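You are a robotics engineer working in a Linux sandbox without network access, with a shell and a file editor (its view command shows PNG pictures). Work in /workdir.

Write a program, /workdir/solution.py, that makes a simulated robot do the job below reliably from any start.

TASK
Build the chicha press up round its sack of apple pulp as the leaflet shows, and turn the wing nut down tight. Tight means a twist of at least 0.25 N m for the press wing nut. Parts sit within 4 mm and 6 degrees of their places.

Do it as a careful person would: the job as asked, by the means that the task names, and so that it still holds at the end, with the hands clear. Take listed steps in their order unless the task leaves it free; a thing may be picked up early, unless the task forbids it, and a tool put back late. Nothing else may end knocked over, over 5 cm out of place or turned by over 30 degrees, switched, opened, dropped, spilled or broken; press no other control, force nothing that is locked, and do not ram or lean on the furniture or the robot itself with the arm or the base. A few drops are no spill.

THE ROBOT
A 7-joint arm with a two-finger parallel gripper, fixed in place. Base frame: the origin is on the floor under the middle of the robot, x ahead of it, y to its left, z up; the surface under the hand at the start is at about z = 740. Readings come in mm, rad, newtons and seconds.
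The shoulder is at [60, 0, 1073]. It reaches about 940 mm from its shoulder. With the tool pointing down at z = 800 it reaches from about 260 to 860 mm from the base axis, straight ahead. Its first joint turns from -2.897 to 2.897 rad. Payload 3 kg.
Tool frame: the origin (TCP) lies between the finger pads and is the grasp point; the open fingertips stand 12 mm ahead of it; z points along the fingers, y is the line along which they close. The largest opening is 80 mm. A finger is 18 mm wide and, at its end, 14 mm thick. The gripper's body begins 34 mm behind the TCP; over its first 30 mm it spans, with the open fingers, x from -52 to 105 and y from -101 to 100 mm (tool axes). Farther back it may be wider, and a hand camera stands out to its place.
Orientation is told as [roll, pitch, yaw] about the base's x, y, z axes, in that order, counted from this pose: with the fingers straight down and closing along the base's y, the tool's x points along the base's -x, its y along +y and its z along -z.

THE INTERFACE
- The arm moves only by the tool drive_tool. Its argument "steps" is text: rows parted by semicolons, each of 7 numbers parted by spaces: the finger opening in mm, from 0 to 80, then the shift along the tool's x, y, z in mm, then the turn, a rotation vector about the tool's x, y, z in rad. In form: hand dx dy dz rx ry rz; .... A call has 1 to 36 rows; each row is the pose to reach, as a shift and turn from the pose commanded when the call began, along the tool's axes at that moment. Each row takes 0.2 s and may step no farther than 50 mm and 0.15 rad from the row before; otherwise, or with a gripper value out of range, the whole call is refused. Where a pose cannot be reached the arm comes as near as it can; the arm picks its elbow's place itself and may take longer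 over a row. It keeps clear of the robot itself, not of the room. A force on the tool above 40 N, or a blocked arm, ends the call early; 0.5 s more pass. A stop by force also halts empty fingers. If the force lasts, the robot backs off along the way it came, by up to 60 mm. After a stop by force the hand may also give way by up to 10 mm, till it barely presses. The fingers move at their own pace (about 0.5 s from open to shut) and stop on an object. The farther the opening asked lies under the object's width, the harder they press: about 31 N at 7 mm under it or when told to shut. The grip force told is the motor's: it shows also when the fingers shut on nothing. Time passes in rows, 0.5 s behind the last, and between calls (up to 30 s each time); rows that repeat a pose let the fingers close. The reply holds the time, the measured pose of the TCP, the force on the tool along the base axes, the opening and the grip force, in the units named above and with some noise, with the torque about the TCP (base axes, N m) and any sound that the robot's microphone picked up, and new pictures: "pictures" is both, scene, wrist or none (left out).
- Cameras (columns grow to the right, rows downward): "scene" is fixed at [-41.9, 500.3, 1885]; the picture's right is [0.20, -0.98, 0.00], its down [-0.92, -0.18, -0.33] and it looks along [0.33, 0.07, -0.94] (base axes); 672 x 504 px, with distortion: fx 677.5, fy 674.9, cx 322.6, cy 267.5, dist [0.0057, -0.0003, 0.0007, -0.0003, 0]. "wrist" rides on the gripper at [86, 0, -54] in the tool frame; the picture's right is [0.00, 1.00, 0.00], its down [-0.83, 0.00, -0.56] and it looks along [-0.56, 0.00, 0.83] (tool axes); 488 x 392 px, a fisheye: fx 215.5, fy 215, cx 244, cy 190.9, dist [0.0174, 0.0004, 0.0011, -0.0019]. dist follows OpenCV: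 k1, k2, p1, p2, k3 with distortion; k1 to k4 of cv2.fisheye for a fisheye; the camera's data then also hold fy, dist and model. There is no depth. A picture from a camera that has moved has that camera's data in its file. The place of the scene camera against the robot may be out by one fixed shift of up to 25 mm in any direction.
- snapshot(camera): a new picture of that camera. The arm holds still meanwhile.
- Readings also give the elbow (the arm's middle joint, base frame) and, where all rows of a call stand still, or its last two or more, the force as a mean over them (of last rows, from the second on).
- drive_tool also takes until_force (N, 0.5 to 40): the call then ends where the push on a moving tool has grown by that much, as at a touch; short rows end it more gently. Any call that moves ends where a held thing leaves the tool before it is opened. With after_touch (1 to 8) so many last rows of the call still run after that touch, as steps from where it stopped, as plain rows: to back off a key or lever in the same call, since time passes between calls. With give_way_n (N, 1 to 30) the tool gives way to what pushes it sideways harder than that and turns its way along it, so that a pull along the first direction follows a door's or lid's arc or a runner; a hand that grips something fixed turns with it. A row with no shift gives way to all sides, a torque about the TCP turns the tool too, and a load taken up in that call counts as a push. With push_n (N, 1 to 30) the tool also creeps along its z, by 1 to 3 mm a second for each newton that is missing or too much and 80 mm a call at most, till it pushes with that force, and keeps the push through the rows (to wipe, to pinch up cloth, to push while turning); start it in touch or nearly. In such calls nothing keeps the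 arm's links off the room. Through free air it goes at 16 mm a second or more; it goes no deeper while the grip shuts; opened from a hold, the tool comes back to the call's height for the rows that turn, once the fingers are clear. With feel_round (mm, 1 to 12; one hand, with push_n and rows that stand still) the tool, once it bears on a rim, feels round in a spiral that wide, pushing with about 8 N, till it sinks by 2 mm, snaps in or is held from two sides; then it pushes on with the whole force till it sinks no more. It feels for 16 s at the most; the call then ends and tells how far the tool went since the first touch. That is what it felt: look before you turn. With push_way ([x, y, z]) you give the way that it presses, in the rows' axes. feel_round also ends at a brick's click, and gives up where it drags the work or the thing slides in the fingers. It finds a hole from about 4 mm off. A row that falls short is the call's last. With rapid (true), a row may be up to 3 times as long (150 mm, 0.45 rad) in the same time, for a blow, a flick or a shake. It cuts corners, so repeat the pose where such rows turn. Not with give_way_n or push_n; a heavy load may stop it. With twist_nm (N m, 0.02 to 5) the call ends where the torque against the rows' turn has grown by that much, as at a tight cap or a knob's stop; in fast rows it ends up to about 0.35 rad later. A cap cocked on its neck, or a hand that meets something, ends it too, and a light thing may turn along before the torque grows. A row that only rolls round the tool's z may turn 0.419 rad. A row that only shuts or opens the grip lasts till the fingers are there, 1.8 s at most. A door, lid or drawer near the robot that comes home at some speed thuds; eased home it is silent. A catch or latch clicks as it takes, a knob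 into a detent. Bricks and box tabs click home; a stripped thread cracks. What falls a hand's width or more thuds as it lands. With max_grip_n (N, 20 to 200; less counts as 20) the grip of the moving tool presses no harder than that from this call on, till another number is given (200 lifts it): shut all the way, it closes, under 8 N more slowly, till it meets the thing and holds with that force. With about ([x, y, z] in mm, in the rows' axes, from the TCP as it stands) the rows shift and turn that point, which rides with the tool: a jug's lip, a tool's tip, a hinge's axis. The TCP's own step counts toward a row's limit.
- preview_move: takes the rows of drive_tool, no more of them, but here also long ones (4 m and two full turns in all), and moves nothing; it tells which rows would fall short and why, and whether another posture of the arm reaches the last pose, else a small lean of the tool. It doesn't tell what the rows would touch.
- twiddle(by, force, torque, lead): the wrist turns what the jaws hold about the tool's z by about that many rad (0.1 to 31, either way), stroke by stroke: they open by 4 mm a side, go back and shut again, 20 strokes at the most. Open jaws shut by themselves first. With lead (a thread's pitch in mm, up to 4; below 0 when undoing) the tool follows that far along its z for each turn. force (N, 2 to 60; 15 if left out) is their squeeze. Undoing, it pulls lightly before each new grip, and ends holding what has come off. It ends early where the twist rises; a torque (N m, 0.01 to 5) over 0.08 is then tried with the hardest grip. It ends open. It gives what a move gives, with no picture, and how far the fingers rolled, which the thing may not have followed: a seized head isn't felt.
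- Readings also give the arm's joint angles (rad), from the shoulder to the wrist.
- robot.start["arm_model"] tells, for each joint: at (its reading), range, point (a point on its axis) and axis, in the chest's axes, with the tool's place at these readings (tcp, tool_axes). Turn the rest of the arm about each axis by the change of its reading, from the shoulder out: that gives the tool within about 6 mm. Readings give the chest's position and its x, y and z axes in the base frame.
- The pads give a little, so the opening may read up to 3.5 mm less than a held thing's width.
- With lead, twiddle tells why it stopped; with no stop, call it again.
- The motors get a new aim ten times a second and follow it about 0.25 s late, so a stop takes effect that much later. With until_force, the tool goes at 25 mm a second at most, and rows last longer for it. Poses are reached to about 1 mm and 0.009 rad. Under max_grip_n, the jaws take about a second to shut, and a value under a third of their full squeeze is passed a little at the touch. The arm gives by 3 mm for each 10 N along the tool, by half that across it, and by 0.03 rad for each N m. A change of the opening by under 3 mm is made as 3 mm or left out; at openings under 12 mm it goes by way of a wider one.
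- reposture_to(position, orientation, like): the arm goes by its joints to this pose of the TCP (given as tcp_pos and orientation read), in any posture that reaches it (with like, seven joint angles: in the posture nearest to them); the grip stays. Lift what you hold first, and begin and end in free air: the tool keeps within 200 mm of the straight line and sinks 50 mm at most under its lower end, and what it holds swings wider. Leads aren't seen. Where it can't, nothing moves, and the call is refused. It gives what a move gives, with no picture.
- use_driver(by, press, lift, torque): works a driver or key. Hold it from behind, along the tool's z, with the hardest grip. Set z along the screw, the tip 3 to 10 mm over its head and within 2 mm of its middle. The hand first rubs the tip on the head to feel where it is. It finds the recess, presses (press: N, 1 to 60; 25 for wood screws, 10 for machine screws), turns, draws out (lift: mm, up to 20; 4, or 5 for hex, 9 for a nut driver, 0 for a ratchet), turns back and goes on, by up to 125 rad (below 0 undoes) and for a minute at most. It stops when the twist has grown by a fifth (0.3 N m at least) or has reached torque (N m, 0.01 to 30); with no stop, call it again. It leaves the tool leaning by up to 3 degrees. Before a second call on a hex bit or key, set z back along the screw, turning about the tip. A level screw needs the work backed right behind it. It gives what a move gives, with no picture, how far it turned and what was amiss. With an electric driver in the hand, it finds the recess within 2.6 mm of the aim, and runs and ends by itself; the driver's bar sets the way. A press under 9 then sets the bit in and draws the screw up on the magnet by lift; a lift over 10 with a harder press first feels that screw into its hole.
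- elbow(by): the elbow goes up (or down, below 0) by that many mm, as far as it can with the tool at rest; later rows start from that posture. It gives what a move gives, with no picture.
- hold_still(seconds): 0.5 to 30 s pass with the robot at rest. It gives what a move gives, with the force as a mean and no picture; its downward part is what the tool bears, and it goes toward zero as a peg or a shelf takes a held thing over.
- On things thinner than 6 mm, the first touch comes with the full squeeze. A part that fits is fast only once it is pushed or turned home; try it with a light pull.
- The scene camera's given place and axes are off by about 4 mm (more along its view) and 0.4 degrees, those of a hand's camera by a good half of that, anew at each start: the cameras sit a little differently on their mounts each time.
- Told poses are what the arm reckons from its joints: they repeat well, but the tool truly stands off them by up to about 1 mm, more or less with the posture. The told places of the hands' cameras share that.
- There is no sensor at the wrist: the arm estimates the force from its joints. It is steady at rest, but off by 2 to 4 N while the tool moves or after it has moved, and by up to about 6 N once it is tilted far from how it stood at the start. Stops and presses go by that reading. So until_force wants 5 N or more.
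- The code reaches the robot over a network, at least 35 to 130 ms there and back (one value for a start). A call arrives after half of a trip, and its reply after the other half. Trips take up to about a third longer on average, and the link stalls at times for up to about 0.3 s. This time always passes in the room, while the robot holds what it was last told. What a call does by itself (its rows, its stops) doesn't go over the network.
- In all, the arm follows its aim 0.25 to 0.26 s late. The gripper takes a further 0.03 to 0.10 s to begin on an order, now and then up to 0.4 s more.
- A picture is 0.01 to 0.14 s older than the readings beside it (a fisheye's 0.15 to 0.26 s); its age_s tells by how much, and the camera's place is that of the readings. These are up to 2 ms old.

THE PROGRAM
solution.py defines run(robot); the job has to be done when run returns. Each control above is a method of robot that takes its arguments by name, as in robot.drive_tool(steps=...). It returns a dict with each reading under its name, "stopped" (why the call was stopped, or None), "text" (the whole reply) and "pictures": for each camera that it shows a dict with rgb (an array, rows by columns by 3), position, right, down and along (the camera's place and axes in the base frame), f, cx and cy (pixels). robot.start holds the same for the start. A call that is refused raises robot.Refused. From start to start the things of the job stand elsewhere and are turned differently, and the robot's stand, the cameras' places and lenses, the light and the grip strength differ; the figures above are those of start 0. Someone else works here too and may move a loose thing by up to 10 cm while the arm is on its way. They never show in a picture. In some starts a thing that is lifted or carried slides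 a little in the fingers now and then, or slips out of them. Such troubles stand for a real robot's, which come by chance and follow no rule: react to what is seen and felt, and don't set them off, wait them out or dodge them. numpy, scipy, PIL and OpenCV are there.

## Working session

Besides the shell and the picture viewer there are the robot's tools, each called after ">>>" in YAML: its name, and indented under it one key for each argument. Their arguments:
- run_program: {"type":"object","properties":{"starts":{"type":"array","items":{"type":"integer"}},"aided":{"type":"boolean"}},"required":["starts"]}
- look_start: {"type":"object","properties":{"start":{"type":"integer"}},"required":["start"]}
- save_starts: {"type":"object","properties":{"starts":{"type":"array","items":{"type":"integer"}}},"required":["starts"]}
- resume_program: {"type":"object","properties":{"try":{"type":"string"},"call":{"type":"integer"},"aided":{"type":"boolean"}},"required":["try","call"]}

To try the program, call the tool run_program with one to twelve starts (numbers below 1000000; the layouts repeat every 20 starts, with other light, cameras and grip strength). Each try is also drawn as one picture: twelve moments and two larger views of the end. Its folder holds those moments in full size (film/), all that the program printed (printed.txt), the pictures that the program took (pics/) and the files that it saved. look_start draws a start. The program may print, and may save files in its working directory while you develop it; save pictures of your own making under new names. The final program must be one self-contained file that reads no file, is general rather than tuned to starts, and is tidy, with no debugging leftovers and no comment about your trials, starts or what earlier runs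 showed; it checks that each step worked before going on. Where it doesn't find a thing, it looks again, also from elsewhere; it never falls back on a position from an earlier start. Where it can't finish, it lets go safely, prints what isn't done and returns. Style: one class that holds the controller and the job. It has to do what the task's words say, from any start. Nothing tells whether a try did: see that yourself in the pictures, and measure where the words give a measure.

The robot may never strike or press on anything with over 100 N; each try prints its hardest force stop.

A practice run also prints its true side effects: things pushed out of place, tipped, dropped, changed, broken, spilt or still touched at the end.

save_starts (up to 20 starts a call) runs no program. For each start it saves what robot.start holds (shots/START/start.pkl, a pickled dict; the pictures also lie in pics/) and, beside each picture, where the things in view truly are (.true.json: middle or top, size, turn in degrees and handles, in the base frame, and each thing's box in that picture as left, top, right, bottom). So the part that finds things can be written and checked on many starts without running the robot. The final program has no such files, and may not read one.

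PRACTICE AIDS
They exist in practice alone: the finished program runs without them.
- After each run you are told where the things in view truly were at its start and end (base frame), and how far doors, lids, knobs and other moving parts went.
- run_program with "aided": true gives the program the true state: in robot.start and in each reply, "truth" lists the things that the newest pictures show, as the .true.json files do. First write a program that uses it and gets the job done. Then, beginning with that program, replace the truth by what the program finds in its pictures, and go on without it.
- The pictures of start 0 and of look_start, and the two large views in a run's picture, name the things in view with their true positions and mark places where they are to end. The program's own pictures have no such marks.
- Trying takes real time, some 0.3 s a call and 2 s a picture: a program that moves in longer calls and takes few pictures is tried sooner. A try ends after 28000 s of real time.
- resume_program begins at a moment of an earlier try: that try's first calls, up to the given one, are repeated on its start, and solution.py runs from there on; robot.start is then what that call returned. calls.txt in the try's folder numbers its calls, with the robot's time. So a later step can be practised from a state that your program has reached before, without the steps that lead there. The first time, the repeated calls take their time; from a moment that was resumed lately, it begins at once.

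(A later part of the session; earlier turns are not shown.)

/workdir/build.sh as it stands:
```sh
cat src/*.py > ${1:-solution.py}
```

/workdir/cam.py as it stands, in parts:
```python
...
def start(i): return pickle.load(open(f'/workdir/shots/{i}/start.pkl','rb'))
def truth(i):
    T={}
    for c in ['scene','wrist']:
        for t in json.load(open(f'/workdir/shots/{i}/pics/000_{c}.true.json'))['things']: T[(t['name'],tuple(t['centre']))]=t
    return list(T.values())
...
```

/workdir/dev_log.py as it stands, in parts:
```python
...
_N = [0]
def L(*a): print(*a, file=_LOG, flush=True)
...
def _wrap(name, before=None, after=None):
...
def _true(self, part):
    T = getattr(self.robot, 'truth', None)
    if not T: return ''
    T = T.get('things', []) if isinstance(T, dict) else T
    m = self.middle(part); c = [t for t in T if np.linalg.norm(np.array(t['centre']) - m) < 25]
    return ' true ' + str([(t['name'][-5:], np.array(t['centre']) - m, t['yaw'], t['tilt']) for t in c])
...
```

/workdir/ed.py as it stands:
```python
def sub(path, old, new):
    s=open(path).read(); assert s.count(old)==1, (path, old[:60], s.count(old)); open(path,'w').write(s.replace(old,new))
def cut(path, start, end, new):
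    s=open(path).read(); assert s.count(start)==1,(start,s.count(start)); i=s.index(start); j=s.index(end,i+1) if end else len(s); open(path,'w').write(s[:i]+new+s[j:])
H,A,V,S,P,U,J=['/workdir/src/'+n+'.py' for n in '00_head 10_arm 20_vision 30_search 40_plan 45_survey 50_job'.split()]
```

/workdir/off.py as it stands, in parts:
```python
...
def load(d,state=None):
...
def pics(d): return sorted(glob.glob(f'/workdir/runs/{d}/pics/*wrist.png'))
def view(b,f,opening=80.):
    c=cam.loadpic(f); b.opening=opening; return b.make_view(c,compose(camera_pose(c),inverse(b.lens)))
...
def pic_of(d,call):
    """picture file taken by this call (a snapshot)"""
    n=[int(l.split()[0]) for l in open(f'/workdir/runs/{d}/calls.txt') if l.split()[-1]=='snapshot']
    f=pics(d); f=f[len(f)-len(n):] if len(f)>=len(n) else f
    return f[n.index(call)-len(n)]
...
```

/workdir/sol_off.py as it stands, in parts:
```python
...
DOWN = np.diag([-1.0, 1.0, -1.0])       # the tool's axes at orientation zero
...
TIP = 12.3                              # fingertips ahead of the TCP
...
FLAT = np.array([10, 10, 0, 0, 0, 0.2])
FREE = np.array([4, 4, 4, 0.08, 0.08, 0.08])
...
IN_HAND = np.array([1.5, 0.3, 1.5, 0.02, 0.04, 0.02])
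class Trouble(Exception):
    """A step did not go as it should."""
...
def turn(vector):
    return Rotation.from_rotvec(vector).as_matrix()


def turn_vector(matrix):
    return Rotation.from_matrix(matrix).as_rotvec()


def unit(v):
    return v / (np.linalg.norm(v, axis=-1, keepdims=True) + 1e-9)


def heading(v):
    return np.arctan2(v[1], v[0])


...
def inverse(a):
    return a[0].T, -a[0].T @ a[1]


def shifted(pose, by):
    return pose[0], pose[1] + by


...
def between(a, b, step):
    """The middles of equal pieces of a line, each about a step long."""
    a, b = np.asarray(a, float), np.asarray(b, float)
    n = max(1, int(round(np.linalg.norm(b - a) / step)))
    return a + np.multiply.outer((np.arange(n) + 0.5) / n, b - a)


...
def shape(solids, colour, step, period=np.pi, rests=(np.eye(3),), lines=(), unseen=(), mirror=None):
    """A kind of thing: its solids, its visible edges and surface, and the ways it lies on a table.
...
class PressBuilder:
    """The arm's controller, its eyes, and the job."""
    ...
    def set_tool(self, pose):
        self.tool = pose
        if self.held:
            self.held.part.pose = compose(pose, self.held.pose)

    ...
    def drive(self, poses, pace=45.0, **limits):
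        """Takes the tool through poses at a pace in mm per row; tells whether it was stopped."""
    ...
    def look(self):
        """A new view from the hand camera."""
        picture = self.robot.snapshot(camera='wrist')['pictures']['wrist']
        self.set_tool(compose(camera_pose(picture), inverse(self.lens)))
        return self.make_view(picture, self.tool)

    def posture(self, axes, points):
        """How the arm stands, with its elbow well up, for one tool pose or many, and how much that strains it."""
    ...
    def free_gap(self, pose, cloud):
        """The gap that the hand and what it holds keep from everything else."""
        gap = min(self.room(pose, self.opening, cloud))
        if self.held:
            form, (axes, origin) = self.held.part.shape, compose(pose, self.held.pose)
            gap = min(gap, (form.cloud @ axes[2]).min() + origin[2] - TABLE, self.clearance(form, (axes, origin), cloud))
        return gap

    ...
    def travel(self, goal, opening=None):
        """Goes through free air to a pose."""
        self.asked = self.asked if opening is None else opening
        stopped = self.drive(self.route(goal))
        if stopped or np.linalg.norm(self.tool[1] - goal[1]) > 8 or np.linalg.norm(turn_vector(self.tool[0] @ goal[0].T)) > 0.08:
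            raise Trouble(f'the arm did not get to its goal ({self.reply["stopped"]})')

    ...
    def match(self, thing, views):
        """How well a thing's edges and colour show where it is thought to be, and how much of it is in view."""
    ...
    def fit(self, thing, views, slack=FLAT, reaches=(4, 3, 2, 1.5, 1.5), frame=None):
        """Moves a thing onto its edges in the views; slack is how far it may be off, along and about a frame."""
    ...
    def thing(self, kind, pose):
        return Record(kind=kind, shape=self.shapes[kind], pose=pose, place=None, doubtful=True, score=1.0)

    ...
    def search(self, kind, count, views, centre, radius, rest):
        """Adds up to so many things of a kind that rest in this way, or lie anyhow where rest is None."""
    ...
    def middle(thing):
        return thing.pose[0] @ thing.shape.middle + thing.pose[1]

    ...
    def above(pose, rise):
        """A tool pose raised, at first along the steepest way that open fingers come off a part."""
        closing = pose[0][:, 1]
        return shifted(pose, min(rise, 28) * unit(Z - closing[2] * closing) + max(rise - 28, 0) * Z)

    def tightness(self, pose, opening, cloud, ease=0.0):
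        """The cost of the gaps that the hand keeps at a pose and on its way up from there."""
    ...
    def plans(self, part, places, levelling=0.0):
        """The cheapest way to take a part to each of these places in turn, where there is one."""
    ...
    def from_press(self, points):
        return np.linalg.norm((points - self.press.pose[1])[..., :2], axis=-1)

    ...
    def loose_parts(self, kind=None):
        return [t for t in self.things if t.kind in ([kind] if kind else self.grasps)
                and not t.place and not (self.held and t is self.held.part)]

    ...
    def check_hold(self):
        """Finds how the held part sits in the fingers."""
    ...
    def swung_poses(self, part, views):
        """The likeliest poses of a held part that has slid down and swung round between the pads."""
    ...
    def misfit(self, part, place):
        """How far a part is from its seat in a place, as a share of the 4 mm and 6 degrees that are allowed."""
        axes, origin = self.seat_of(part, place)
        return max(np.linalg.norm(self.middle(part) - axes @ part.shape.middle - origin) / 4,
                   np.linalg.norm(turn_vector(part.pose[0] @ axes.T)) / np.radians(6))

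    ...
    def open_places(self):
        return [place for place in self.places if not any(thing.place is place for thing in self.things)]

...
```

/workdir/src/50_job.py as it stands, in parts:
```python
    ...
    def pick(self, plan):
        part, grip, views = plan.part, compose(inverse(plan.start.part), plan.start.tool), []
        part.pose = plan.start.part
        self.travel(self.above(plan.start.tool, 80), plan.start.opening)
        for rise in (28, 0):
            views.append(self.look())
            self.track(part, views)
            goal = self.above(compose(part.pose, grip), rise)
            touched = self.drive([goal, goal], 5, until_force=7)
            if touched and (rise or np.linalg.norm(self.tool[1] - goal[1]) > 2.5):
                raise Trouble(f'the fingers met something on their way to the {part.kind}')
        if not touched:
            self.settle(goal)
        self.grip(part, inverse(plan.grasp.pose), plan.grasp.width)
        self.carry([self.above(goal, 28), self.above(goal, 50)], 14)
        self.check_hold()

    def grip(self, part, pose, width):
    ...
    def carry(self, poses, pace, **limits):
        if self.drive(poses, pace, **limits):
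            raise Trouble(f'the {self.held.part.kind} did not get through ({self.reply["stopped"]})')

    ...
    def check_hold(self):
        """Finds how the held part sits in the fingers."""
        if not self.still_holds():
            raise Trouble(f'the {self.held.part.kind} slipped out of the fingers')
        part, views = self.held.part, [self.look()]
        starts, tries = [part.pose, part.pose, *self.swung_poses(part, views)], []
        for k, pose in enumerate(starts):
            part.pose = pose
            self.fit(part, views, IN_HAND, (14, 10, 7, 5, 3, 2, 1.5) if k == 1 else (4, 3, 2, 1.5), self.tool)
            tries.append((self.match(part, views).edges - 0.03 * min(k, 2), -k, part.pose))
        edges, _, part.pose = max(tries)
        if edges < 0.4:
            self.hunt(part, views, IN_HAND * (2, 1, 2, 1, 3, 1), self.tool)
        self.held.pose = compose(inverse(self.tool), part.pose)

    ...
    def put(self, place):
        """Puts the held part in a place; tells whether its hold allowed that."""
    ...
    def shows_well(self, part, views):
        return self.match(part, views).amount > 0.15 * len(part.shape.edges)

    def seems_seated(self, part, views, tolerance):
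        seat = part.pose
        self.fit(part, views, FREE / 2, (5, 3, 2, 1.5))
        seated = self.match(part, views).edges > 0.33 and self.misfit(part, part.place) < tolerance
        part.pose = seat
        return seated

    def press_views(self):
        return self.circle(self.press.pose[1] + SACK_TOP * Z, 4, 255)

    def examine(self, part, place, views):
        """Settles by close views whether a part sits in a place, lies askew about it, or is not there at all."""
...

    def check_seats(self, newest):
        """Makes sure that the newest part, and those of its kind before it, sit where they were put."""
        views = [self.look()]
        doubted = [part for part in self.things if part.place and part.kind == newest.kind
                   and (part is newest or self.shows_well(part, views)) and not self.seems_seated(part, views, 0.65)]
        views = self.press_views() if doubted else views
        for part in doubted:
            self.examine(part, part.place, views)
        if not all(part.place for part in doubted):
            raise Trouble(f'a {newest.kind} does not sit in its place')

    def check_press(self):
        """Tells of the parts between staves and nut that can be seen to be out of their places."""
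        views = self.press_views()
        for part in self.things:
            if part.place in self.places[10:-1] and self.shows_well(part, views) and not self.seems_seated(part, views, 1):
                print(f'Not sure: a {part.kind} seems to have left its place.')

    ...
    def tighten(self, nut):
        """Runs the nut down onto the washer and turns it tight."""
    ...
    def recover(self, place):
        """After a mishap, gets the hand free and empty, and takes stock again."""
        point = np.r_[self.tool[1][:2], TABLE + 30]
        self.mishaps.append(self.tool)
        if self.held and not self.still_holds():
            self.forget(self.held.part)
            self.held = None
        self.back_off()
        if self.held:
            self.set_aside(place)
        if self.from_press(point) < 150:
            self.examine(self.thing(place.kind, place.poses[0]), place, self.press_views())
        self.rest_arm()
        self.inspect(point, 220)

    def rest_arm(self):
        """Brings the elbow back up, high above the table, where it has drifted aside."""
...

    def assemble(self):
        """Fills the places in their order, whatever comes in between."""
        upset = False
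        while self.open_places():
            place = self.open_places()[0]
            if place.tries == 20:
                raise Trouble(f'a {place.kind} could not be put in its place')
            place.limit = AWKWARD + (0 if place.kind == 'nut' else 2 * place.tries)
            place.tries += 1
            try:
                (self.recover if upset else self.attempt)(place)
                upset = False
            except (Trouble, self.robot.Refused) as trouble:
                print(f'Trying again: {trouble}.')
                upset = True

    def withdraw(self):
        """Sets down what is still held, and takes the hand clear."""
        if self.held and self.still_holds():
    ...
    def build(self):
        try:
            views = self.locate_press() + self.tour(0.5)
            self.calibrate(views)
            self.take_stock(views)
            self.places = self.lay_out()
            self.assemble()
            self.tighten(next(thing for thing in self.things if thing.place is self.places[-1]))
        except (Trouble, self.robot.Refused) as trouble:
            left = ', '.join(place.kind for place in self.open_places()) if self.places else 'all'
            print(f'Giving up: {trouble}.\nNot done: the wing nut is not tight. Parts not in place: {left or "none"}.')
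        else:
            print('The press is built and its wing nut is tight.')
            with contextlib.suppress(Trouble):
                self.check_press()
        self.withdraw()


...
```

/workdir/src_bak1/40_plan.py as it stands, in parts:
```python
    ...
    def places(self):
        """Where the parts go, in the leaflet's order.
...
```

View /workdir/v/a.png

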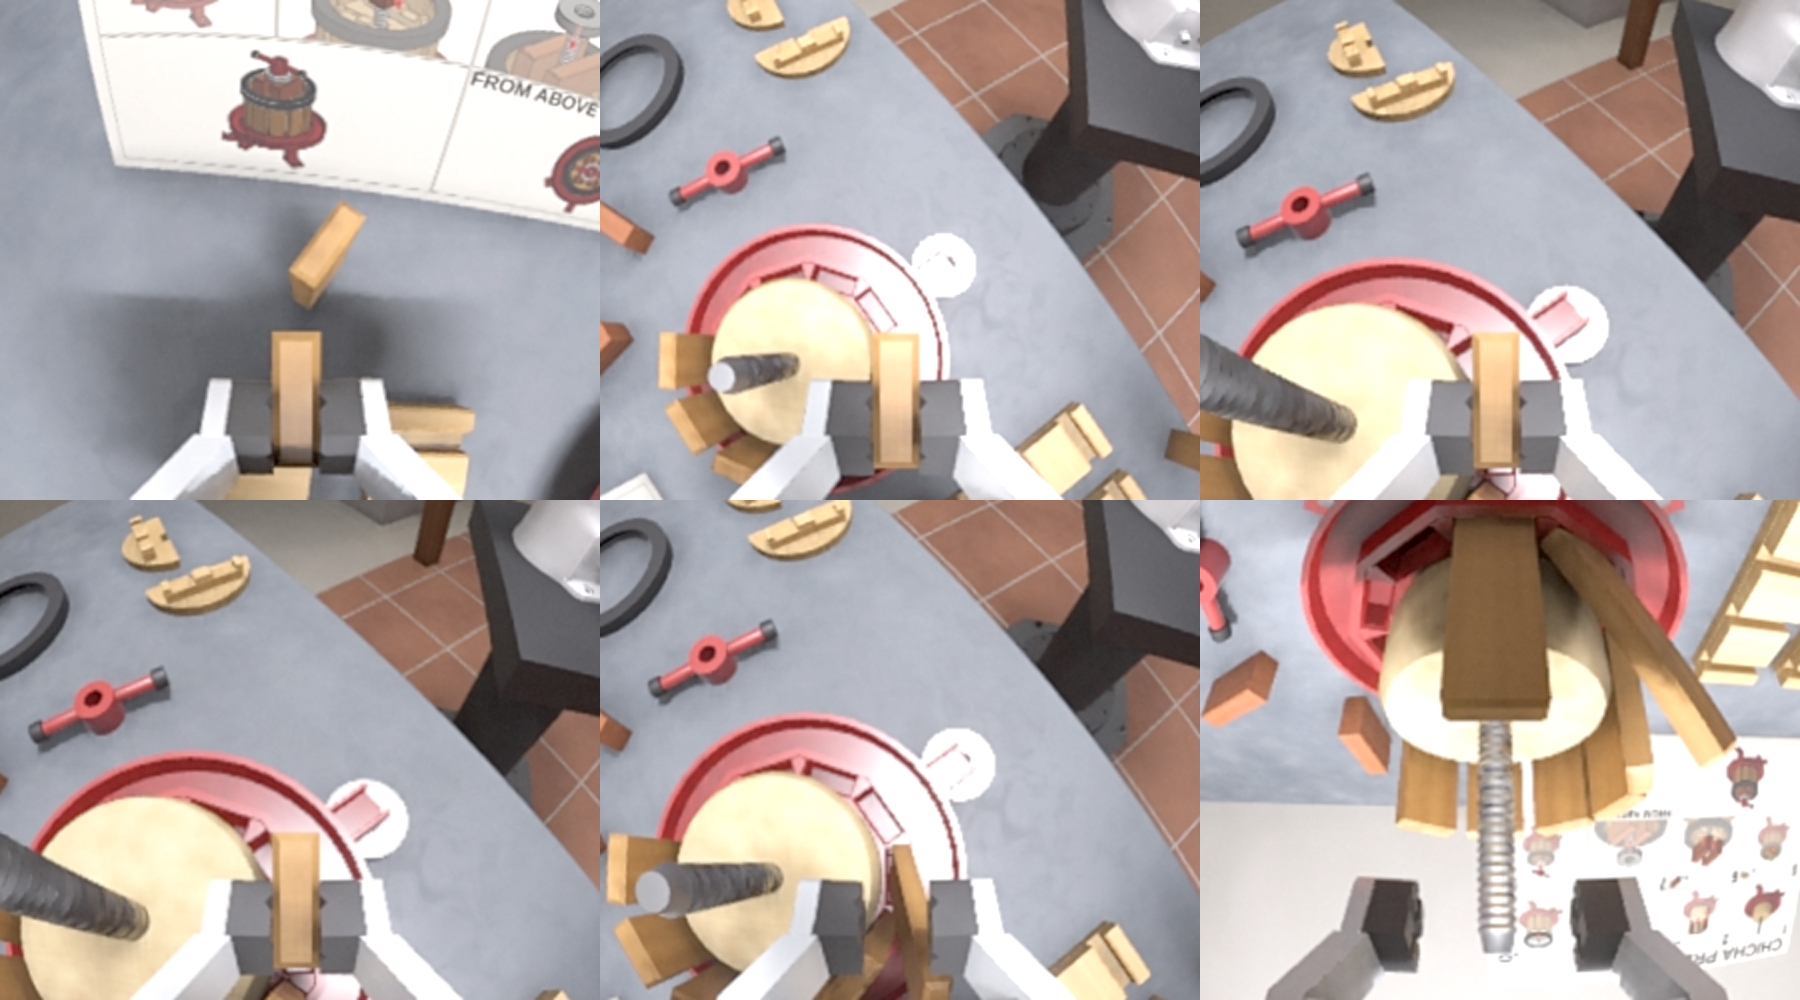

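```bash
cd /workdir && cat > t37.py <<'E'
import re,glob,numpy as np
for f in sorted(glob.glob('runs/02[2-4]_start*/log.txt')):
    kind=''
    for l in open(f):
        if l.startswith('PICK'): kind=l.split()[1]+' '+re.search(r'w\d+ open \d+ tilt \S+',l).group(0)
        if l.startswith('   hold'):
            a=[np.array(x.split(),float) for x in re.findall(r'\[([-\d. ]+)\]',l)[:2]]
            rate=float(re.search(r'rate (\S+)',l).group(1))
            if np.linalg.norm(a[0])>3.5 or np.linalg.norm(a[1])>4.5 or rate<.55: print(f[5:16],kind,l.strip()[:190])
E
python t37.py
```

```text
022_start49 plate w18 open 31 tilt 4/4 hold [-1.1  0.3  0. ] [ 1.  16.1 -1.9] rate 0.48 call 341  true [('plate', array([-1.4,  2.7, -1.8]), -173.0, 26)]
022_start49 plate w18 open 31 tilt 4/4 hold [-1.5  0.3  1.9] [0.9 8.9 0.5] rate 0.76 call 344  true [('plate', array([ 0.3, -0.9, -2.2]), -37.0, 9)]
022_start53 stave w32 open 45 tilt 8/8 hold [-1.7  0.  -3.1] [-0.   2.  -0.2] rate 0.74 call 93  true [('stave', array([ 0. ,  1.6, -4.5]), 19.0, 1)]
022_start53 stave w32 open 45 tilt 15/15 hold [-0.5 -0.1  3.5] [0.1 0.2 0.6] rate 0.53 call 111  true [('stave', array([-0.1,  0. , -0.1]), -18.0, 1)]
022_start53 stave w32 open 45 tilt 8/8 hold [ 1.1 -0.1  3.7] [ 0.3 -0.3 -0. ] rate 0.70 call 199  true [('stave', array([-0.8,  0.8, -0.6]), -90.0, 1)]
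022_start53 stave w32 open 45 tilt 30/60 hold [-3.3 -0.2 -1.3] [-0.2  0.7  0.3] rate 0.72 call 303  true [('stave', array([ 1.1,  0.1, -1.4]), 53.0, 90)]
022_start53 stave w32 open 45 tilt 8/8 hold [ 1.4 -0.   4.9] [ 0.1 -1.5  0.1] rate 0.55 call 321  true [('stave', array([-0.1,  1.1, -0.7]), 18.0, 178)]
022_start53 hoop w18 open 31 tilt 40/40 hold [-3.5 -0.2 -1.4] [ 2.  -0.4 -1.5] rate 0.90 call 339  true [(' hoop', array([ 1.7,  0. , -0. ]), 89.0, 1)]
022_start54 stave w32 open 45 tilt 30/60 hold [ 5.5 -0.1  1.1] [ 0.5  5.8 -0.4] rate 0.76 call 213  true [('stave', array([ 3.3, -2.5, -0.5]), -121.0, 86)]
022_start54 hoop w18 open 31 tilt 40/40 hold [-3.5 -0.2 -1.6] [ 2.3 -0.4 -1.4] rate 0.88 call 288  true [(' hoop', array([ 0.8, -0.9,  0.7]), -32.0, 1)]
022_start54 washer w56 open 69 tilt 10/10 hold [ 1.4  0.4 -5.6] [-0.7  3.2 -1.6] rate 0.52 call 382  true [('asher', array([  0.9,   0.1, -10.6]), -34.0, 59)]
022_start54 washer w56 open 69 tilt 10/10 hold [-0.6 -0.  -6. ] [ 0.2 19.4 -0.3] rate 0.60 call 384  true [('asher', array([ -3.7,   4.4, -16.4]), 57.0, 40)]
022_start54 washer w56 open 69 tilt 10/10 hold [-1.4 -0.4 16.6] [ 1.6 24.8  1.8] rate 0.75 call 389  true [('asher', array([ 0.1,  0.5, -1.3]), 60.0, 25)]
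022_start56 stave w32 open 45 tilt 8/8 hold [ 2.4 -0.1  4.5] [-0.  -1.9  0. ] rate 0.76 call 173  true [('stave', array([ 0.8,  0. , -1.6]), 91.0, 1)]
022_start56 hoop w18 open 31 tilt 40/40 hold [-4.  0. -1.] [-2.3 -0.6  1.4] rate 0.90 call 300  true [(' hoop', array([0. , 1.2, 0.3]), 19.0, 0)]
023_start63 stave w32 open 45 tilt 30/60 hold [-1.2  0.2  2.2] [-0.3 -7.4 -0.6] rate 0.79 call 313  true [('stave', array([-0.1, -2.1, -3.6]), 11.0, 104)]
023_start63 stave w32 open 45 tilt 30/60 hold [2.4 0.3 4.7] [ -2.6 -63.3   0.1] rate 0.39 call 315  true []
023_start63 stave w32 open 45 tilt 8/8 hold [ 0.4 -0.  -0.6] [ 0.3  4.5 -0.2] rate 0.75 call 477  true [('stave', array([-0.8, -0.8, -1.1]), 54.0, 174), ('stave', array([ 10.2,  -3.8, -11.1]), -126.0, 169)]
023_start63 stave w32 open 45 tilt 8/8 hold [ 0.2  0.1 -0.5] [0.4 6.4 0. ] rate 0.80 call 482  true [('stave', array([-0.6, -0.3, -1.8]), 54.0, 172), ('stave', array([ 10.4,  -3.3, -11.8]), -127.0, 168)]
023_start63 stave w32 open 45 tilt 8/8 hold [-0.2  0.   0.2] [-0.1  5.4  0.1] rate 0.82 call 487  true [('stave', array([-0.5, -0.3, -1.4]), 54.0, 172), ('stave', array([ 11.5,  -4.3, -11.4]), -130.0, 170)]
023_start63 stave w32 open 45 tilt 8/8 hold [-0.4  0.  -0.3] [-0.   8.1  0.3] rate 0.89 call 492  true [('stave', array([ 0.6, -0.5, -1.6]), 54.0, 170), ('stave', array([ 11.6,  -3.5, -10.6]), -129.0, 169)]
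023_start63 stave w32 open 45 tilt 8/8 hold [-0.1 -0.   0.7] [ 0.1  5.9 -0.1] rate 0.80 call 497  true [('stave', array([-0.2, -0.4, -1.8]), 54.0, 172), ('stave', array([  7.8,  -6.4, -11.8]), -126.0, 172)]
023_start63 stave w32 open 45 tilt 8/8 hold [-0.  -0.   0.6] [-0.2  5.1  0.1] rate 0.86 call 501  true [('stave', array([ 0. , -0.9, -0.7]), 54.0, 172), ('stave', array([  8. ,  -6.9, -10.7]), -126.0, 172)]
023_start65 plate w12 open 38 tilt 25/35 hold [-1.  -0.2 -0.7] [ 1.1  8.2 -0.1] rate 0.76 call 122  true [('plate', array([-0.9, -1.7, -2. ]), -15.0, 117)]
023_start65 hoop w18 open 31 tilt 40/50 hold [-3.2 -0.3 -1.6] [ 2.  -1.1 -1.4] rate 0.83 call 146  true [(' hoop', array([2.6, 0.5, 0.6]), 30.0, 1)]
023_start65 plate w12 open 38 tilt 51/63 hold [-0.2 -0.2  0.8] [-0.1 11.3 -0.1] rate 0.83 call 316  true [('plate', array([ 0.8,  1.8, -0.3]), -116.0, 116)]
023_start65 nut w36 open 49 tilt 45/55 hold [ 1.9 -0.1  1.6] [ 1.3 -0.9 -0.6] rate 0.45 call 386  true []
023_start68 nut w36 open 49 tilt 45/48 hold [ 4.   0.5 -1.9] [0.2 3.2 1.6] rate 0.55 call 125  true []
023_start68 plate w14 open 27 tilt 30/60 hold [ 2.2  0.9 -4.8] [-0.7  0.7 -0. ] rate 0.67 call 225  true [('plate', array([ 0.7, -0.5, -5.4]), 37.0, 0)]
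023_start68 hoop w5 open 18 tilt 48/64 hold [-0.7  0.3 -1.2] [1.8 5.6 0.4] rate 0.82 call 409  true [(' hoop', array([ 0.4,  1. , -5.1]), 31.0, 171)]
023_start68 plate w14 open 27 tilt 30/60 hold [ 1.4  0.7 -5.1] [ 2.  -0.5  1.8] rate 0.68 call 438  true [('plate', array([ 0.9,  5.5, -3.6]), 77.0, 1)]
023_start68 block w22 open 35 tilt 15/45 hold [ 1.9  0.1 -4.4] [ 0.8 -1.   1.9] rate 0.74 call 460  true [('block', array([ 2.6,  3.9, -3.7]), 140.0, 1)]
023_start68 block w45 open 58 tilt 30/60 hold [-1.4  0.1 -0.8] [ 0.1 22.9 -0.1] rate 0.60 call 484  true [('block', array([ 2.8, -0.2, -3.2]), 4.0, 90)]
023_start68 block w45 open 58 tilt 30/60 hold [ 1.2  1.2 -6.8] [-0.2 -5.3 -0.8] rate 0.79 call 486  true [(' hoop', array([  6.5,   1.2, -19.9]), -128.0, 180), ('block', array([ 3.5,  0.2, -4.9]), -175.0, 89)]
023_start70 stave w32 open 45 tilt 8/8 hold [ 2.5 -0.1  4. ] [ 0.1 -1.7  0.1] rate 0.79 call 268  true [('stave', array([-0.5, -0.6, -0.9]), -90.0, 1)]
023_start70 stave w11 open 24 tilt 30/60 hold [-2.4 -0.  -2.4] [ 0.4 -0.6 -0.3] rate 0.52 call 316  true []
023_start70 stave w11 open 24 tilt 30/60 hold [-3.7  0.1  1. ] [-0.1 44.6  0.7] rate 0.66 call 318  true [('stave', array([1.2, 0.5, 6.5]), 54.0, 136)]
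023_start70 stave w11 open 24 tilt 30/60 hold [-8.3 -0.   6.3] [ 0.1  5.8 -0. ] rate 0.53 call 467  true [('stave', array([ 2.5,  5. , 12.4]), 54.0, 180)]
024_start40 stave w11 open 24 tilt 45/45 hold [-0.3  0.   0.1] [-0.   0.1  0. ] rate 0.54 call 214  true [('stave', array([-2.8, -1.1,  1.8]), 27.0, 0)]
024_start40 plate w18 open 31 tilt 4/4 hold [0.1 0.1 4.2] [ 0.  -3.  -0.1] rate 0.65 call 305  true [('plate', array([ 0.1,  0.6, -1. ]), 135.0, 5)]
024_start44 stave w32 open 45 tilt 22/22 hold [-0.2  0.   0.6] [0.  0.4 0. ] rate 0.53 call 63  true [('stave', array([-0.7, -0.5,  1.2]), -162.0, 0)]
024_start44 washer w56 open 69 tilt 20/20 hold [ 0.4 -0.  -2.3] [ 0.  -0.2 -0. ] rate 0.53 call 326  true [('asher', array([-0.5,  0.1, -2. ]), 20.0, 0)]
024_start45 stave w11 open 24 tilt 30/30 hold [-0.2 -0.1  0.1] [ 0.1  0.1 -0.2] rate 0.53 call 79  true [('stave', array([-1. , -1. ,  1.2]), 64.0, 0)]
024_start45 washer w56 open 69 tilt 0/0 hold [ 0.2  0.1 -0.1] [-0. -0.  0.] rate 0.48 call 379  true [('asher', array([ 0.7, -1.1, -1.1]), 119.0, 0)]
024_start46 hoop w18 open 31 tilt 40/40 hold [-1.3  1.1 -3.2] [-2.  -0.4  1.4] rate 0.83 call 375  true [(' hoop', array([ 1. , -1.7, -2.6]), -171.0, 0)]
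024_start46 nut w36 open 49 tilt 0/0 hold [ 1.6  0.7 -2.9] [-0.  -1.7  1.1] rate 0.54 call 522  true []
024_start48 stave w11 open 24 tilt 45/45 hold [ 1.7  0.  -0.5] [ -0.1 -16.8   0.1] rate 0.70 call 160  true [('stave', array([  3.3, -17.7,  -2. ]), 99.0, 1)]
024_start48 stave w11 open 24 tilt 45/45 hold [-6.6  0.   5.7] [-0.1 14.5  0. ] rate 0.57 call 167  true [('stave', array([ 0.3, -2.2,  8.6]), 99.0, 16)]
024_start48 washer w56 open 69 tilt 10/10 hold [-3.3  0.   1.9] [-0.  34.9 -0. ] rate 0.74 call 523  true [('asher', array([ 0.7,  0.3, -2.6]), -123.0, 36)]
024_start48 washer w56 open 69 tilt 10/10 hold [-0.9  0.   1.7] [ 0.1 15.1  0. ] rate 0.69 call 525  true [('asher', array([-1.8,  2.2, -1.9]), -45.0, 16)]
024_start50 stave w32 open 45 tilt 15/15 hold [-0.1  0.  -0.2] [-0.1  0.3  0.4] rate 0.52 call 97  true [('stave', array([-0.9, -0.7, -0.8]), 125.0, 1)]
024_start50 hoop w18 open 31 tilt 40/40 hold [-2.8  0.4 -2.3] [-2.5 -0.3  1.1] rate 0.82 call 252  true [(' hoop', array([-0.4, -1.3, -0.3]), -98.0, 0)]
024_start51 stave w11 open 24 tilt 45/45 hold [-0.4 -0.   0.4] [ 0.1  0.2 -0.1] rate 0.53 call 219  true [('stave', array([ 0.6,  0.9, -0.2]), 117.0, 1)]
024_start51 stave w11 open 24 tilt 45/45 hold [-0.1  0.   0.3] [-0.1 -0.   0.1] rate 0.42 call 240  true [('stave', array([0.1, 0.3, 0.7]), 153.0, 1)]
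```

```bash
cd /workdir && export OMP_NUM_THREADS=1 OPENBLAS_NUM_THREADS=1 && cat > t36.py <<'E'
from off import *
def case(d,state,calls,kind,at):
    b=load(d,state); T=pickle.load(open(f'runs/{d}/truth.pkl','rb')) if os.path.exists(f'runs/{d}/truth.pkl') else None
    part=min(b.loose_parts(kind),key=lambda t:np.linalg.norm(b.middle(t)-at)); pl=b.open_places()[0]
    plan=next(b.plans(part,[pl])); part.pose=plan.start.part
    b.held=Record(part=part,pose=inverse(plan.grasp.pose),width=plan.grasp.width)
    for c in calls:
        v=view(b,pic_of(d,c),T[c][1] if T else plan.grasp.width-.5); b.set_tool(v.tool); b.look=lambda:v
        p0=part.pose; out=[]; tip=b.tool[1]+TIP*b.tool[0][:,2]; m0=b.middle(part)
        for k,pose in enumerate([p0,p0,*b.swung_poses(part,[v])]):
            part.pose=pose; b.fit(part,[v],IN_HAND,(14,10,7,5,3,2,1.5) if k==1 else (4,3,2,1.5),b.tool); m=b.match(part,[v])
            dR=part.pose[0]@p0[0].T
            out.append('%.2f/%.0f(%.0f° rise %.1f)'%(m.edges,m.amount,np.degrees(turn_vector(dR))@b.tool[0][:,1],(dR@(m0-tip)-(m0-tip))[2]))
        part.pose=p0; h=b.held.pose; b.check_hold(); print(d,c,*out,'->',np.degrees(turn_vector(b.held.pose[0]@h[0].T)))
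    return b
case('024_start48','0147',(157,160,162),'stave',(283,771,797))
case('024_start48','0515',(523,525),'washer',(0,0,0))
b=load('024_start48','0175'); v=view(b,pic_of('024_start48',173),16)
for t in b.things:
    if t.place: m=b.match(t,[v]); print(b.middle(t),'%.2f %.0f of %d colour %.2f'%(m.edges,m.amount,len(t.shape.edges),m.colour))
E
python t36.py; grep -n "PICK stave.*w11" -A9 runs/024_start51/log.txt | cut -c1-170 | head -40; grep -n "PICK washer" -A12 runs/022_start54/log.txt | cut -c1-170; ls runs/022_start54 | tail -12
```

```text
024_start48 157 0.74/6(0° rise -0.0) 0.74/6(0° rise -0.0) 0.75/7(-17° rise 3.0) 0.75/6(2° rise -0.1) 0.71/7(-18° rise 3.3) 0.73/6(2° rise -0.1) -> [-0.2   0.11  0.2 ]
024_start48 160 0.64/6(0° rise -0.0) 0.64/6(0° rise -0.0) 0.67/7(-17° rise 2.8) 0.62/7(-17° rise 2.9) 0.64/7(-17° rise 2.7) 0.70/7(-17° rise 2.7) -> [ -0.11 -16.78   0.13]
024_start48 162 0.61/6(0° rise -0.0) 0.61/6(0° rise -0.0) 0.61/6(0° rise -0.0) 0.59/6(-6° rise 0.7) 0.61/6(3° rise -0.1) 0.61/6(6° rise -0.2) -> [ 0.16  0.26 -0.1 ]
024_start48 523 0.14/41(0° rise 0.0) 0.14/41(2° rise 0.0) 0.74/35(35° rise -0.2) 0.74/35(35° rise -0.2) 0.73/35(35° rise -0.2) 0.51/36(38° rise -0.3) -> [-0.03 34.91 -0.03]
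024_start48 525 0.05/35(1° rise 0.1) 0.69/38(15° rise 0.9) 0.70/38(16° rise 0.9) 0.45/36(-10° rise -0.6) 0.69/38(16° rise 0.9) 0.34/41(-24° rise -1.4) -> [ 0.1  15.12  0.04]
[440.63 539.64 847.5 ] 0.48 23 of 104 colour 0.93
[405.64 557.43 847.5 ] 0.36 8 of 104 colour 0.51
[333.06 484.71 847.5 ] 0.46 14 of 104 colour 0.75
[458.47 504.69 847.5 ] 0.27 19 of 104 colour 0.79
[366.89 551.26 847.5 ] 0.00 0 of 104 colour 0.00
[339.16 523.48 847.5 ] 0.38 9 of 104 colour 0.82
64:PICK stave [ 715.2 -206.2  797.5]  cost 11.9 w11 open 24 tilt 30/30 drop 15 call 107 t 239.2 cpu 59
65-   track [2.4 0.2 0. ] [-0.   0.  -0.4] rate 0.75  true [('stave', array([-0.6,  0. , -0.5]), 31.0, 0)]
66-   track [-0.3  0.5  0. ] [-0.   0.  -0.3] rate 0.71  true [('stave', array([-0.3, -0.5, -0.5]), 31.0, 0)]
67-   hold [-0.5 -0.1  0.4] [ 0.2  0.2 -0.3] rate 0.72 call 116  true [('stave', array([-0.9, -0.9,  0.1]), 30.0, 0)]
68-   held at 10.5 joints [-0.1  1.  -0.1  1.1 -0.3  1.5 -0.7]
69-   hold [-0.1  0.   0.1] [-0.2  0.1  0. ] rate 0.66 call 119  true [('stave', array([1.7, 1. , 0.4]), -136.0, 0)]
70-   hold [ 0.2 -0.   0. ] [0.3 0.4 0.1] rate 0.69 call 121  true [('stave', array([1.2, 0.5, 0.7]), -135.0, 0)]
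71-   open 16 at [ 603.9 -305.1  890.2] F [-0.2, -2.7, -0.1] call 124
72-   put True call 126  true [('stave', array([ 2.2, -1. , -0.5]), -135.0, 0)]
73-   seat fit stave True [ 0.1 -0.7  0.6] [-0.3  0.4  0.3] edges 0.74 
--
123:PICK stave [ 876.1 -151.3  797.5]  cost 6.9 w11 open 24 tilt 45/45 drop 0 call 204 t 420.5 cpu 81
124-   (posture) [-0.2  0.   0.3 -0.1 -0.8  0.1  0.5] 206
125-   track [-1.2  0.9  0. ] [-0.  -0.   0.4] rate 0.80  true [('stave', array([ 3. , -0.6, -0.5]), -16.0, 0)]
126-   track [ 0.4 -0.3  0. ] [ 0.  0. -0.] rate 0.81  true [('stave', array([ 2.6, -0.4, -0.5]), -16.0, 0)]
127-   hold [ 0.1 -0.1  0.7] [ 0.1  0.3 -0.2] rate 0.71 call 215  true [('stave', array([ 2.4, -0.9,  0.5]), -16.0, 1)]
128-   held at 10.1 joints [-0.4  0.9  0.2  1.4 -1.1  0.1 -2.2]
129-   hold [-0.4 -0.   0.4] [ 0.1  0.2 -0.1] rate 0.53 call 219  true [('stave', array([ 0.6,  0.9, -0.2]), 117.0, 1)]
130-   hold [0. 0. 0.] [ 0.  0. -0.] rate 0.67 call 221  true [('stave', array([0.4, 1.1, 0.2]), 116.0, 1)]
131-     call 224 drive_tool stopped in row 15: the force on the tool changed by as much as was ask [] F [-1.0, -1.6, -0.3]
132-   open 16 at [ 510.6 -288.9  906. ] F [-1.0, -1.6, -0.3] call 224
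--
136:PICK stave [868.7 -12.1 797.5]  cost 8.0 w11 open 24 tilt 45/45 drop 0 call 227 t 466.7 cpu 86
137-   track [-2.   0.3  0. ] [-0.   0.   0.8] rate 0.76  true [('stave', array([ 3.4, -0.2, -0.5]), 19.0, 0)]
138-   track [ 1.1 -0.1  0. ] [-0.   0.   0.3] rate 0.83  true [('stave', array([ 2.3, -0. , -0.5]), 19.0, 0)]
139-   hold [-0.2 -0.1  1. ] [ 0.2  0.3 -0.2] rate 0.69 call 235  true [('stave', array([ 2.2, -0. ,  0.6]), 19.0, 0)]
140-   held at 10.1 joints [-0.   0.8  0.1  1.5  1.1  0.2  1.8]
141-   hold [-0.3 -0.  -0. ] [ 0.   0.1 -0.1] rate 0.63 call 238  true [('stave', array([-0.6,  0.8,  0.2]), 153.0, 1)]
142-   hold [-0.1  0.   0.3] [-0.1 -0.   0.1] rate 0.42 call 240  true [('stave', array([0.1, 0.3, 0.7]), 153.0, 1)]
143-     call 242 drive_tool stopped in row 14: the force on the tool changed by as much as was ask [] F [-1.7, -0.6, -0.7]
144-   open 16 at [ 540.7 -313.8  906.3] F [-1.7, -0.6, -0.7] call 242
145-   put True call 244  true [('stave', array([ 1.9, -0.4, -0.5]), 153.0, 0)]
195:PICK washer [439.1 237.8 746. ]  cost 1.9 w56 open 69 tilt 10/10 drop 0 call 374 t 857.8 cpu 189
196-   track [0.5 0.8 0. ] [ 0.  -0.   0.3] rate 0.81  true [('asher', array([-1.5, -1.7,  0. ]), -42.0, 0)]
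197-   track [0.  0.1 0. ] [ 0.  -0.   0.7] rate 0.67  true [('asher', array([-1.6, -1.8,  0. ]), -42.0, 0)]
198-   hold [ 1.4  0.4 -5.6] [-0.7  3.2 -1.6] rate 0.52 call 382  true [('asher', array([  0.9,   0.1, -10.6]), -34.0, 59)]
199-   held at 53.0 joints [ 0.7  0.2 -0.1  2.7  0.4  0.1 -0.6]
200-   hold [-0.6 -0.  -6. ] [ 0.2 19.4 -0.3] rate 0.60 call 384  true [('asher', array([ -3.7,   4.4, -16.4]), 57.0, 40)]
201-     call 387 drive_tool stopped in row 3: the force on the tool changed by as much as was aske [] F [-0.3, 1.3, -2.8]
202-   hold [-1.4 -0.4 16.6] [ 1.6 24.8  1.8] rate 0.75 call 389  true [('asher', array([ 0.1,  0.5, -1.3]), 60.0, 25)]
203-     call 391 drive_tool stopped in row 22: the force on the tool changed by as much as was ask [] F [-1.6, 0.5, -0.4]
204-   open 61 at [544.7 345.8 950. ] F [-1.6, 0.5, -0.4] call 391
205-   put True call 393  true [('asher', array([-2. , -0.1,  0. ]), 63.0, 0)]
206-   seat fit washer True [-1.4 -0.5  0.9] [ 0.1 -0.2 -0. ] edges 0.73 
207-   seated, calls 1  true [('asher', array([-2. , -0.1,  0. ]), 63.0, 0)]
state_0205.pkl
state_0238.pkl
state_0250.pkl
state_0278.pkl
state_0296.pkl
state_0317.pkl
state_0336.pkl
state_0356.pkl
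state_0374.pkl
state_0394.pkl
state_0412.pkl
state_0515.pkl
```

```bash
cd /workdir && export OMP_NUM_THREADS=1 OPENBLAS_NUM_THREADS=1 && cat > t38.py <<'E'
import pickle,glob,numpy as np,sys
np.set_printoptions(precision=1,suppress=True,linewidth=200)
for d in sorted(glob.glob('runs/'+sys.argv[1]+'_start*')):
    T=pickle.load(open(d+'/truth.pkl','rb')); seq=[]; P=None
    for c in sorted(T):
        tr=T[c][0]; tr=tr.get('things',[]) if isinstance(tr,dict) else tr
        for t in tr:
            if 'press' in t['name'] and 'nut' not in t['name'] and 'block' not in t['name'] and P is None: P=t; print(d,t['name'],t['centre'],t['yaw'])
            if t['name'].endswith('hoop') and abs(t['centre'][2]-898.5)<3 and (not seq or seq[-1][1]!=t['centre']): seq.append((c,t['centre']))
    print('   ',seq)
E
python t38.py 024; grep -h "^press" runs/024_start*/log.txt; cat runs/024_start50/printed.txt | tail -30; grep -n "PICK hoop" -A14 runs/024_start50/log.txt | cut -c1-200
```

```text
    [(293, [326.0, 495.0, 899.0])]
    [(243, [530.0, 319.0, 899.0])]
    [(294, [395.0, 423.0, 898.0])]
    [(383, [578.0, 268.0, 898.0]), (413, [578.0, 268.0, 899.0]), (504, [579.0, 268.0, 899.0])]
    [(239, [478.0, 270.0, 899.0])]
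    [(403, [396.0, 493.0, 899.0])]
    [(260, [481.0, 266.0, 899.0])]
    [(265, [564.0, -254.0, 898.0])]
press [326.3 496.6 740. ] -134.9 mount [-1.1  2.1 -2.6] call 33
press [530.8 319.2 740. ] -179.9 mount [2.2 5.2 2.4] call 33
press [396.  424.4 740. ] -135.0 mount [ 2.9  0.  -3. ] call 33
press [580.2 270.2 740. ] -179.5 mount [ 3.  -0.  -3.7] call 33
press [479.5 270.  740. ] -180.0 mount [-0.3  1.6 -3.7] call 33
press [395.8 494.7 740. ] -134.9 mount [ 1.1  2.4 -0.8] call 33
press [480.2 269.4 740. ] -180.0 mount [-0.2  4.1 -4.7] call 33
press [ 564.  -254.1  740. ] 135.0 mount [-0.8  0.6 -2.2] call 33
Trying again: the washer is not where it was.
Trying again: the fingers met the wings of the nut.
The press is built and its wing nut is tight.
Not sure: a hoop seems to have left its place.
143:PICK hoop [ 575.4 -114.8  749.5]  cost 5.8 w18 open 31 tilt 40/40 drop 1 call 243 t 480.5 cpu 97
144-   track [0.9 1.5 0. ] [0.  0.  2.1] rate 0.73  true [(' hoop', array([-1.4, -0.7, -0.5]), -92.0, 0)]
145-   track [-0.5  0.4  0. ] [0.  0.  5.7] rate 0.74  true [(' hoop', array([-0.9, -1. , -0.5]), -92.0, 0)]
146-   hold [-2.8  0.4 -2.3] [-2.5 -0.3  1.1] rate 0.82 call 252  true [(' hoop', array([-0.4, -1.3, -0.3]), -98.0, 0)]
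147-   held at 16.4 joints [-0.2  0.7  0.1  1.7 -0.7  1.2 -0.6]
148-   hold [-0.2  0.   0.2] [-0.1  0.1 -0.1] rate 0.84 call 254  true [(' hoop', array([-0.1, -1.3,  0.5]), -75.0, 1)]
149-   open 23 at [548.  254.1 914.2] F [0.6, -1.3, -2.3] call 257
150-   put True call 259  true [(' hoop', array([ 0.8, -3.4,  0.5]), -77.0, 0)]
151-   seat fit hoop True [ 1.4 -1.4  1.3] [-0.7 -0.6  0. ] edges 0.74 
152-   seated, calls 1  true [(' hoop', array([ 0.8, -3.4,  0.5]), -77.0, 0)]
153-PICK plate [355.   33.7 755.5]  cost 8.8 w18 open 31 tilt 20/20 drop 0 call 260 t 509.3 cpu 100
154-   track [-0.3  2.4  0. ] [-0.  -0.  -0.3] rate 0.74  true [('plate', array([ 0.1, -1.1, -0.5]), 6.0, 0)]
155-   track [-0.2  0.1  0. ] [0.  0.  0.3] rate 0.79  true [('plate', array([ 0.4, -1.2, -0.5]), 6.0, 0)]
156-   hold [ 1.1  0.2 -0.7] [-0.2  0.5  0.1] rate 0.78 call 269  true [('plate', array([ 0.7, -1.4, -1.1]), 6.0, 0)]
157-   held at 17.2 joints [-0.2 -0.1  0.3  2.9 -0.9  0.4 -0.7]
```

```bash
cd /workdir && cp -r src src_bak3 && cat > e1.py <<'E'
from ed import *
sub(J,"tries.append((self.match(part, views).edges - 0.03 * min(k, 2), -k, part.pose))","tries.append((self.match(part, views).edges - (0, 0.05, 0.17)[min(k, 2)], -k, part.pose))")
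sub(J,"        if edges < 0.4:\n","        if edges < 0.33:\n")
sub(J,"""        self.carry([self.above(goal, 28), self.above(goal, 50)], 14)
        self.check_hold()
""","""        aside = self.way_out(goal)
        self.carry([shifted(self.above(goal, rise), aside) for rise in ((4, 28, 50) if aside.any() else (28, 50))], 14)
        self.check_hold()

    def way_out(self, pose):
        \"\"\"The shift that draws the held part out from under whatever is over it.\"\"\"
        cloud = self.cloud()

        def gap(shift):
            return min(self.free_gap(shifted(self.above(pose, rise), shift), cloud) for rise in range(4, 80, 8))
        if gap(0 * X) > -1.5:
            return 0 * X
        shifts = [0 * X] + [length * turn(k * np.pi / 4 * Z) @ X for length in (15, 30, 45) for k in range(8)]
        return max(shifts, key=lambda shift: min(gap(shift), 3) - 0.03 * np.linalg.norm(shift))
""")
cut(J,"    def check_seats(self, newest):","    def check_press(self):",'''    def recheck(self, parts, views):
        """Examines those of these parts that do not seem to sit in their places; tells whether all of them do."""
        for part in parts:
            if self.shows_well(part, views) and not self.seems_seated(part, views, 0.8):
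                self.examine(part, part.place, views)
        return all(part.place for part in parts)

    def check_seats(self, newest):
        """Makes sure that the newest part, and those of its kind before it, sit where they were put."""
        views, parts = [self.look()], [part for part in self.things if part.place and part.kind == newest.kind]
        shown = [part for part in parts if self.shows_well(part, views)]
        if any(part is newest for part in shown) and all(self.seems_seated(part, views, 0.65) for part in shown):
            return
        if not self.recheck(parts, self.press_views()):
            raise Trouble(f'a {newest.kind} does not sit in its place')

    def centre_hoop(self, hoop):
        """Nudges the hoop, with the back of a finger, to the middle of the play that the staves leave it."""
        seat = hoop.pose
        for _ in range(3):
            self.fit(hoop, self.press_views(), FLAT / 3, (5, 3, 2, 1.5))
            error, hoop.pose = hoop.pose[1] - seat[1], seat
            if np.linalg.norm(error) < 1.8:
                return
            out, cloud = unit(error), self.cloud()
            point = seat[1] + (77.5 + 14.5 + 40) * out + (5 + TIP) * Z
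            starts = [(turn((heading(out) + side) * Z) @ DOWN, point + error + 8 * out) for side in (-np.pi / 2, np.pi / 2)]
            start = min(starts, key=lambda pose: self.posture(*pose).strain + self.tightness(pose, 80, cloud))
            self.travel(self.above(start, 40), 80)
            if not self.drive([start, start], 5, until_force=7):
                self.drive([(start[0], point)] * 2, 2, until_force=12)
            self.drive([start, self.above(start, 40)], 10)

''')
sub(J,"""        if self.from_press(point) < 150:
            self.examine(self.thing(place.kind, place.poses[0]), place, self.press_views())
""","""        if self.from_press(point) < 150:
            views = self.press_views()
            self.recheck([part for part in self.things if part.place], views)
            if place in self.open_places():
                self.examine(self.thing(place.kind, place.poses[0]), place, views)
""")
sub(J,'''    def assemble(self):
        """Fills the places in their order, whatever comes in between."""
        upset = False
        while self.open_places():
            place = self.open_places()[0]
            if place.tries == 20:''','''    def assemble(self, last):
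        """Fills the places in their order, whatever comes in between, up to a part of this kind; gives that part."""
        upset = False
        while not any(part.place and part.kind == last for part in self.things):
            place = self.open_places()[0]
            if place.tries == 25:''')
sub(J,"""                upset = True

    def withdraw""","""                upset = True
        return next(part for part in self.things if part.kind == last)

    def withdraw""")
sub(J,"""            self.assemble()
            self.tighten(next(thing for thing in self.things if thing.place is self.places[-1]))
""","""            hoop = self.assemble('hoop')
            with contextlib.suppress(Trouble):
                self.centre_hoop(hoop)
            self.tighten(self.assemble('nut'))
""")
E
python e1.py && cat >> dev_log.py <<'E'
_wrap('way_out', None, lambda s, st, r, p: L('   way out', r) if r.any() else None)
_fit0 = PressBuilder.fit
def _centre(self, hoop, f=PressBuilder.centre_hoop):
    seat = hoop.pose[1]
    def spy(t, v, *a, **k):
        _fit0(self, t, v, *a, **k); L('   hoop off', t.pose[1] - seat, 'call', _N[0], _true(self, t))
    self.fit = spy
    try: f(self, hoop)
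    finally: del self.fit
PressBuilder.centre_hoop = _centre
E
grep -n "seems_seated\|def examine" src/50_job.py
```

```text
172:    def seems_seated(self, part, views, tolerance):
182:    def examine(self, part, place, views):
195:            if self.shows_well(part, views) and not self.seems_seated(part, views, 0.8):
203:        if any(part is newest for part in shown) and all(self.seems_seated(part, views, 0.65) for part in shown):
229:            if part.place in self.places[10:-1] and self.shows_well(part, views) and not self.seems_seated(part, views, 1):
```

```bash
cd /workdir && export OMP_NUM_THREADS=1 OPENBLAS_NUM_THREADS=1 && cat > t39.py <<'E'
from off import *
for d in sorted(glob.glob('runs/024_start*')):
    d=d[5:]
    if d.endswith('46'): continue
    e=glob.glob(f'runs/{d}/end_*.pkl')[0][-8:-4]; b=load(d,e)
    V=[view(b,f) for f in pics(d)[-4:]]
    out={}
    for t in b.things:
        if t.place:
            m0=b.match(t,V); p=t.pose; b.fit(t,V,FREE/2,(5,3,2,1.5)); m=b.match(t,V); out.setdefault(t.kind,[]).append('%.2f/%.2f/%.1f'%(m.edges,m.amount/len(t.shape.edges),b.misfit(t,t.place))); t.pose=p
    print(d); [print('   ',k,*v) for k,v in out.items()]
E
python t39.py
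```

```text
024_start40
    stave 0.45/0.19/0.3 0.60/0.20/0.2 0.22/0.36/0.6 0.31/0.29/0.6 0.56/0.11/0.2 0.52/0.17/0.3 0.38/0.13/0.3 0.59/0.07/0.3 0.17/0.09/0.3 0.45/0.12/0.3
    block 0.59/0.90/0.5 0.62/0.92/0.5
    plate 0.57/0.51/0.2 0.58/0.49/0.4
    nut 0.37/0.61/2.8
    washer 0.65/1.09/0.6
    hoop 0.79/1.31/0.5
024_start44
    stave 0.47/0.11/0.1 0.44/0.17/0.2 0.58/0.16/0.4 0.53/0.13/0.2 0.73/0.12/0.2 0.52/0.09/0.1 0.59/0.13/0.4 0.64/0.18/0.1 0.64/0.07/0.3 0.58/0.23/0.2
    block 0.69/0.95/0.3 0.61/1.07/0.5
    plate 0.51/0.63/0.3 0.46/0.48/0.1
    nut 0.45/0.60/2.8
    hoop 0.81/1.27/0.4
    washer 0.68/1.10/0.6
024_start45
    stave 0.26/0.34/0.7 0.44/0.22/0.4 0.38/0.17/0.1 0.37/0.43/0.8 0.27/0.38/0.5 0.30/0.44/0.7 0.47/0.20/0.2 0.54/0.22/0.2 0.31/0.17/0.2 0.42/0.18/0.3
    block 0.49/1.02/0.4 0.50/1.03/0.3
    plate 0.56/0.53/0.2 0.56/0.54/0.3
    nut 0.28/0.59/2.9
    hoop 0.75/1.34/0.5
    washer 0.46/1.03/0.6
024_start47
    stave 0.41/0.15/0.3 0.46/0.22/0.4 0.60/0.13/0.5 0.74/0.14/0.1 0.22/0.33/0.6 0.47/0.16/0.3 0.66/0.10/0.4 0.58/0.13/0.1 0.34/0.14/0.2 0.34/0.22/0.4
    block 0.59/1.04/0.3 0.56/0.99/0.4
    plate 0.49/0.43/0.3 0.42/0.45/0.3
    nut 0.32/0.60/3.0
    hoop 0.78/1.32/0.5
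    washer 0.60/1.02/0.5
024_start48
    stave 0.33/0.14/0.2 0.52/0.17/0.3 0.66/0.17/0.2 0.36/0.34/0.7 0.46/0.17/0.4 0.56/0.12/0.3 0.29/0.39/0.5 0.50/0.08/0.5 0.51/0.12/0.2 0.54/0.14/0.3
    block 0.58/0.95/0.4 0.63/0.90/0.6
    plate 0.57/0.49/0.3 0.51/0.53/0.3
    nut 0.38/0.61/2.9
    hoop 0.80/1.29/0.5
    washer 0.63/1.09/0.7
024_start50
    stave 0.59/0.10/0.1 0.42/0.17/0.3 0.52/0.12/0.1 0.32/0.13/0.3 0.46/0.14/0.2 0.40/0.15/0.1 0.59/0.12/0.4 0.59/0.19/0.5 0.45/0.15/0.3 0.59/0.10/0.1
    block 0.64/1.00/0.2 0.59/1.02/0.2
    plate 0.53/0.46/0.2 0.51/0.48/0.3
    nut 0.38/0.64/2.9
    hoop 0.80/1.32/1.1
    washer 0.70/1.12/0.6
024_start51
    stave 0.44/0.18/0.2 0.49/0.21/0.5 0.58/0.11/0.3 0.46/0.24/0.3 0.32/0.46/0.7 0.52/0.14/0.1 0.72/0.16/0.3 0.34/0.37/0.5 0.52/0.18/0.1 0.43/0.16/0.1
    block 0.55/1.00/0.3 0.55/0.96/0.3
    plate 0.48/0.53/0.2 0.44/0.51/0.1
    nut 0.27/0.61/2.8
    hoop 0.77/1.33/0.5
    washer 0.53/1.04/0.6
```

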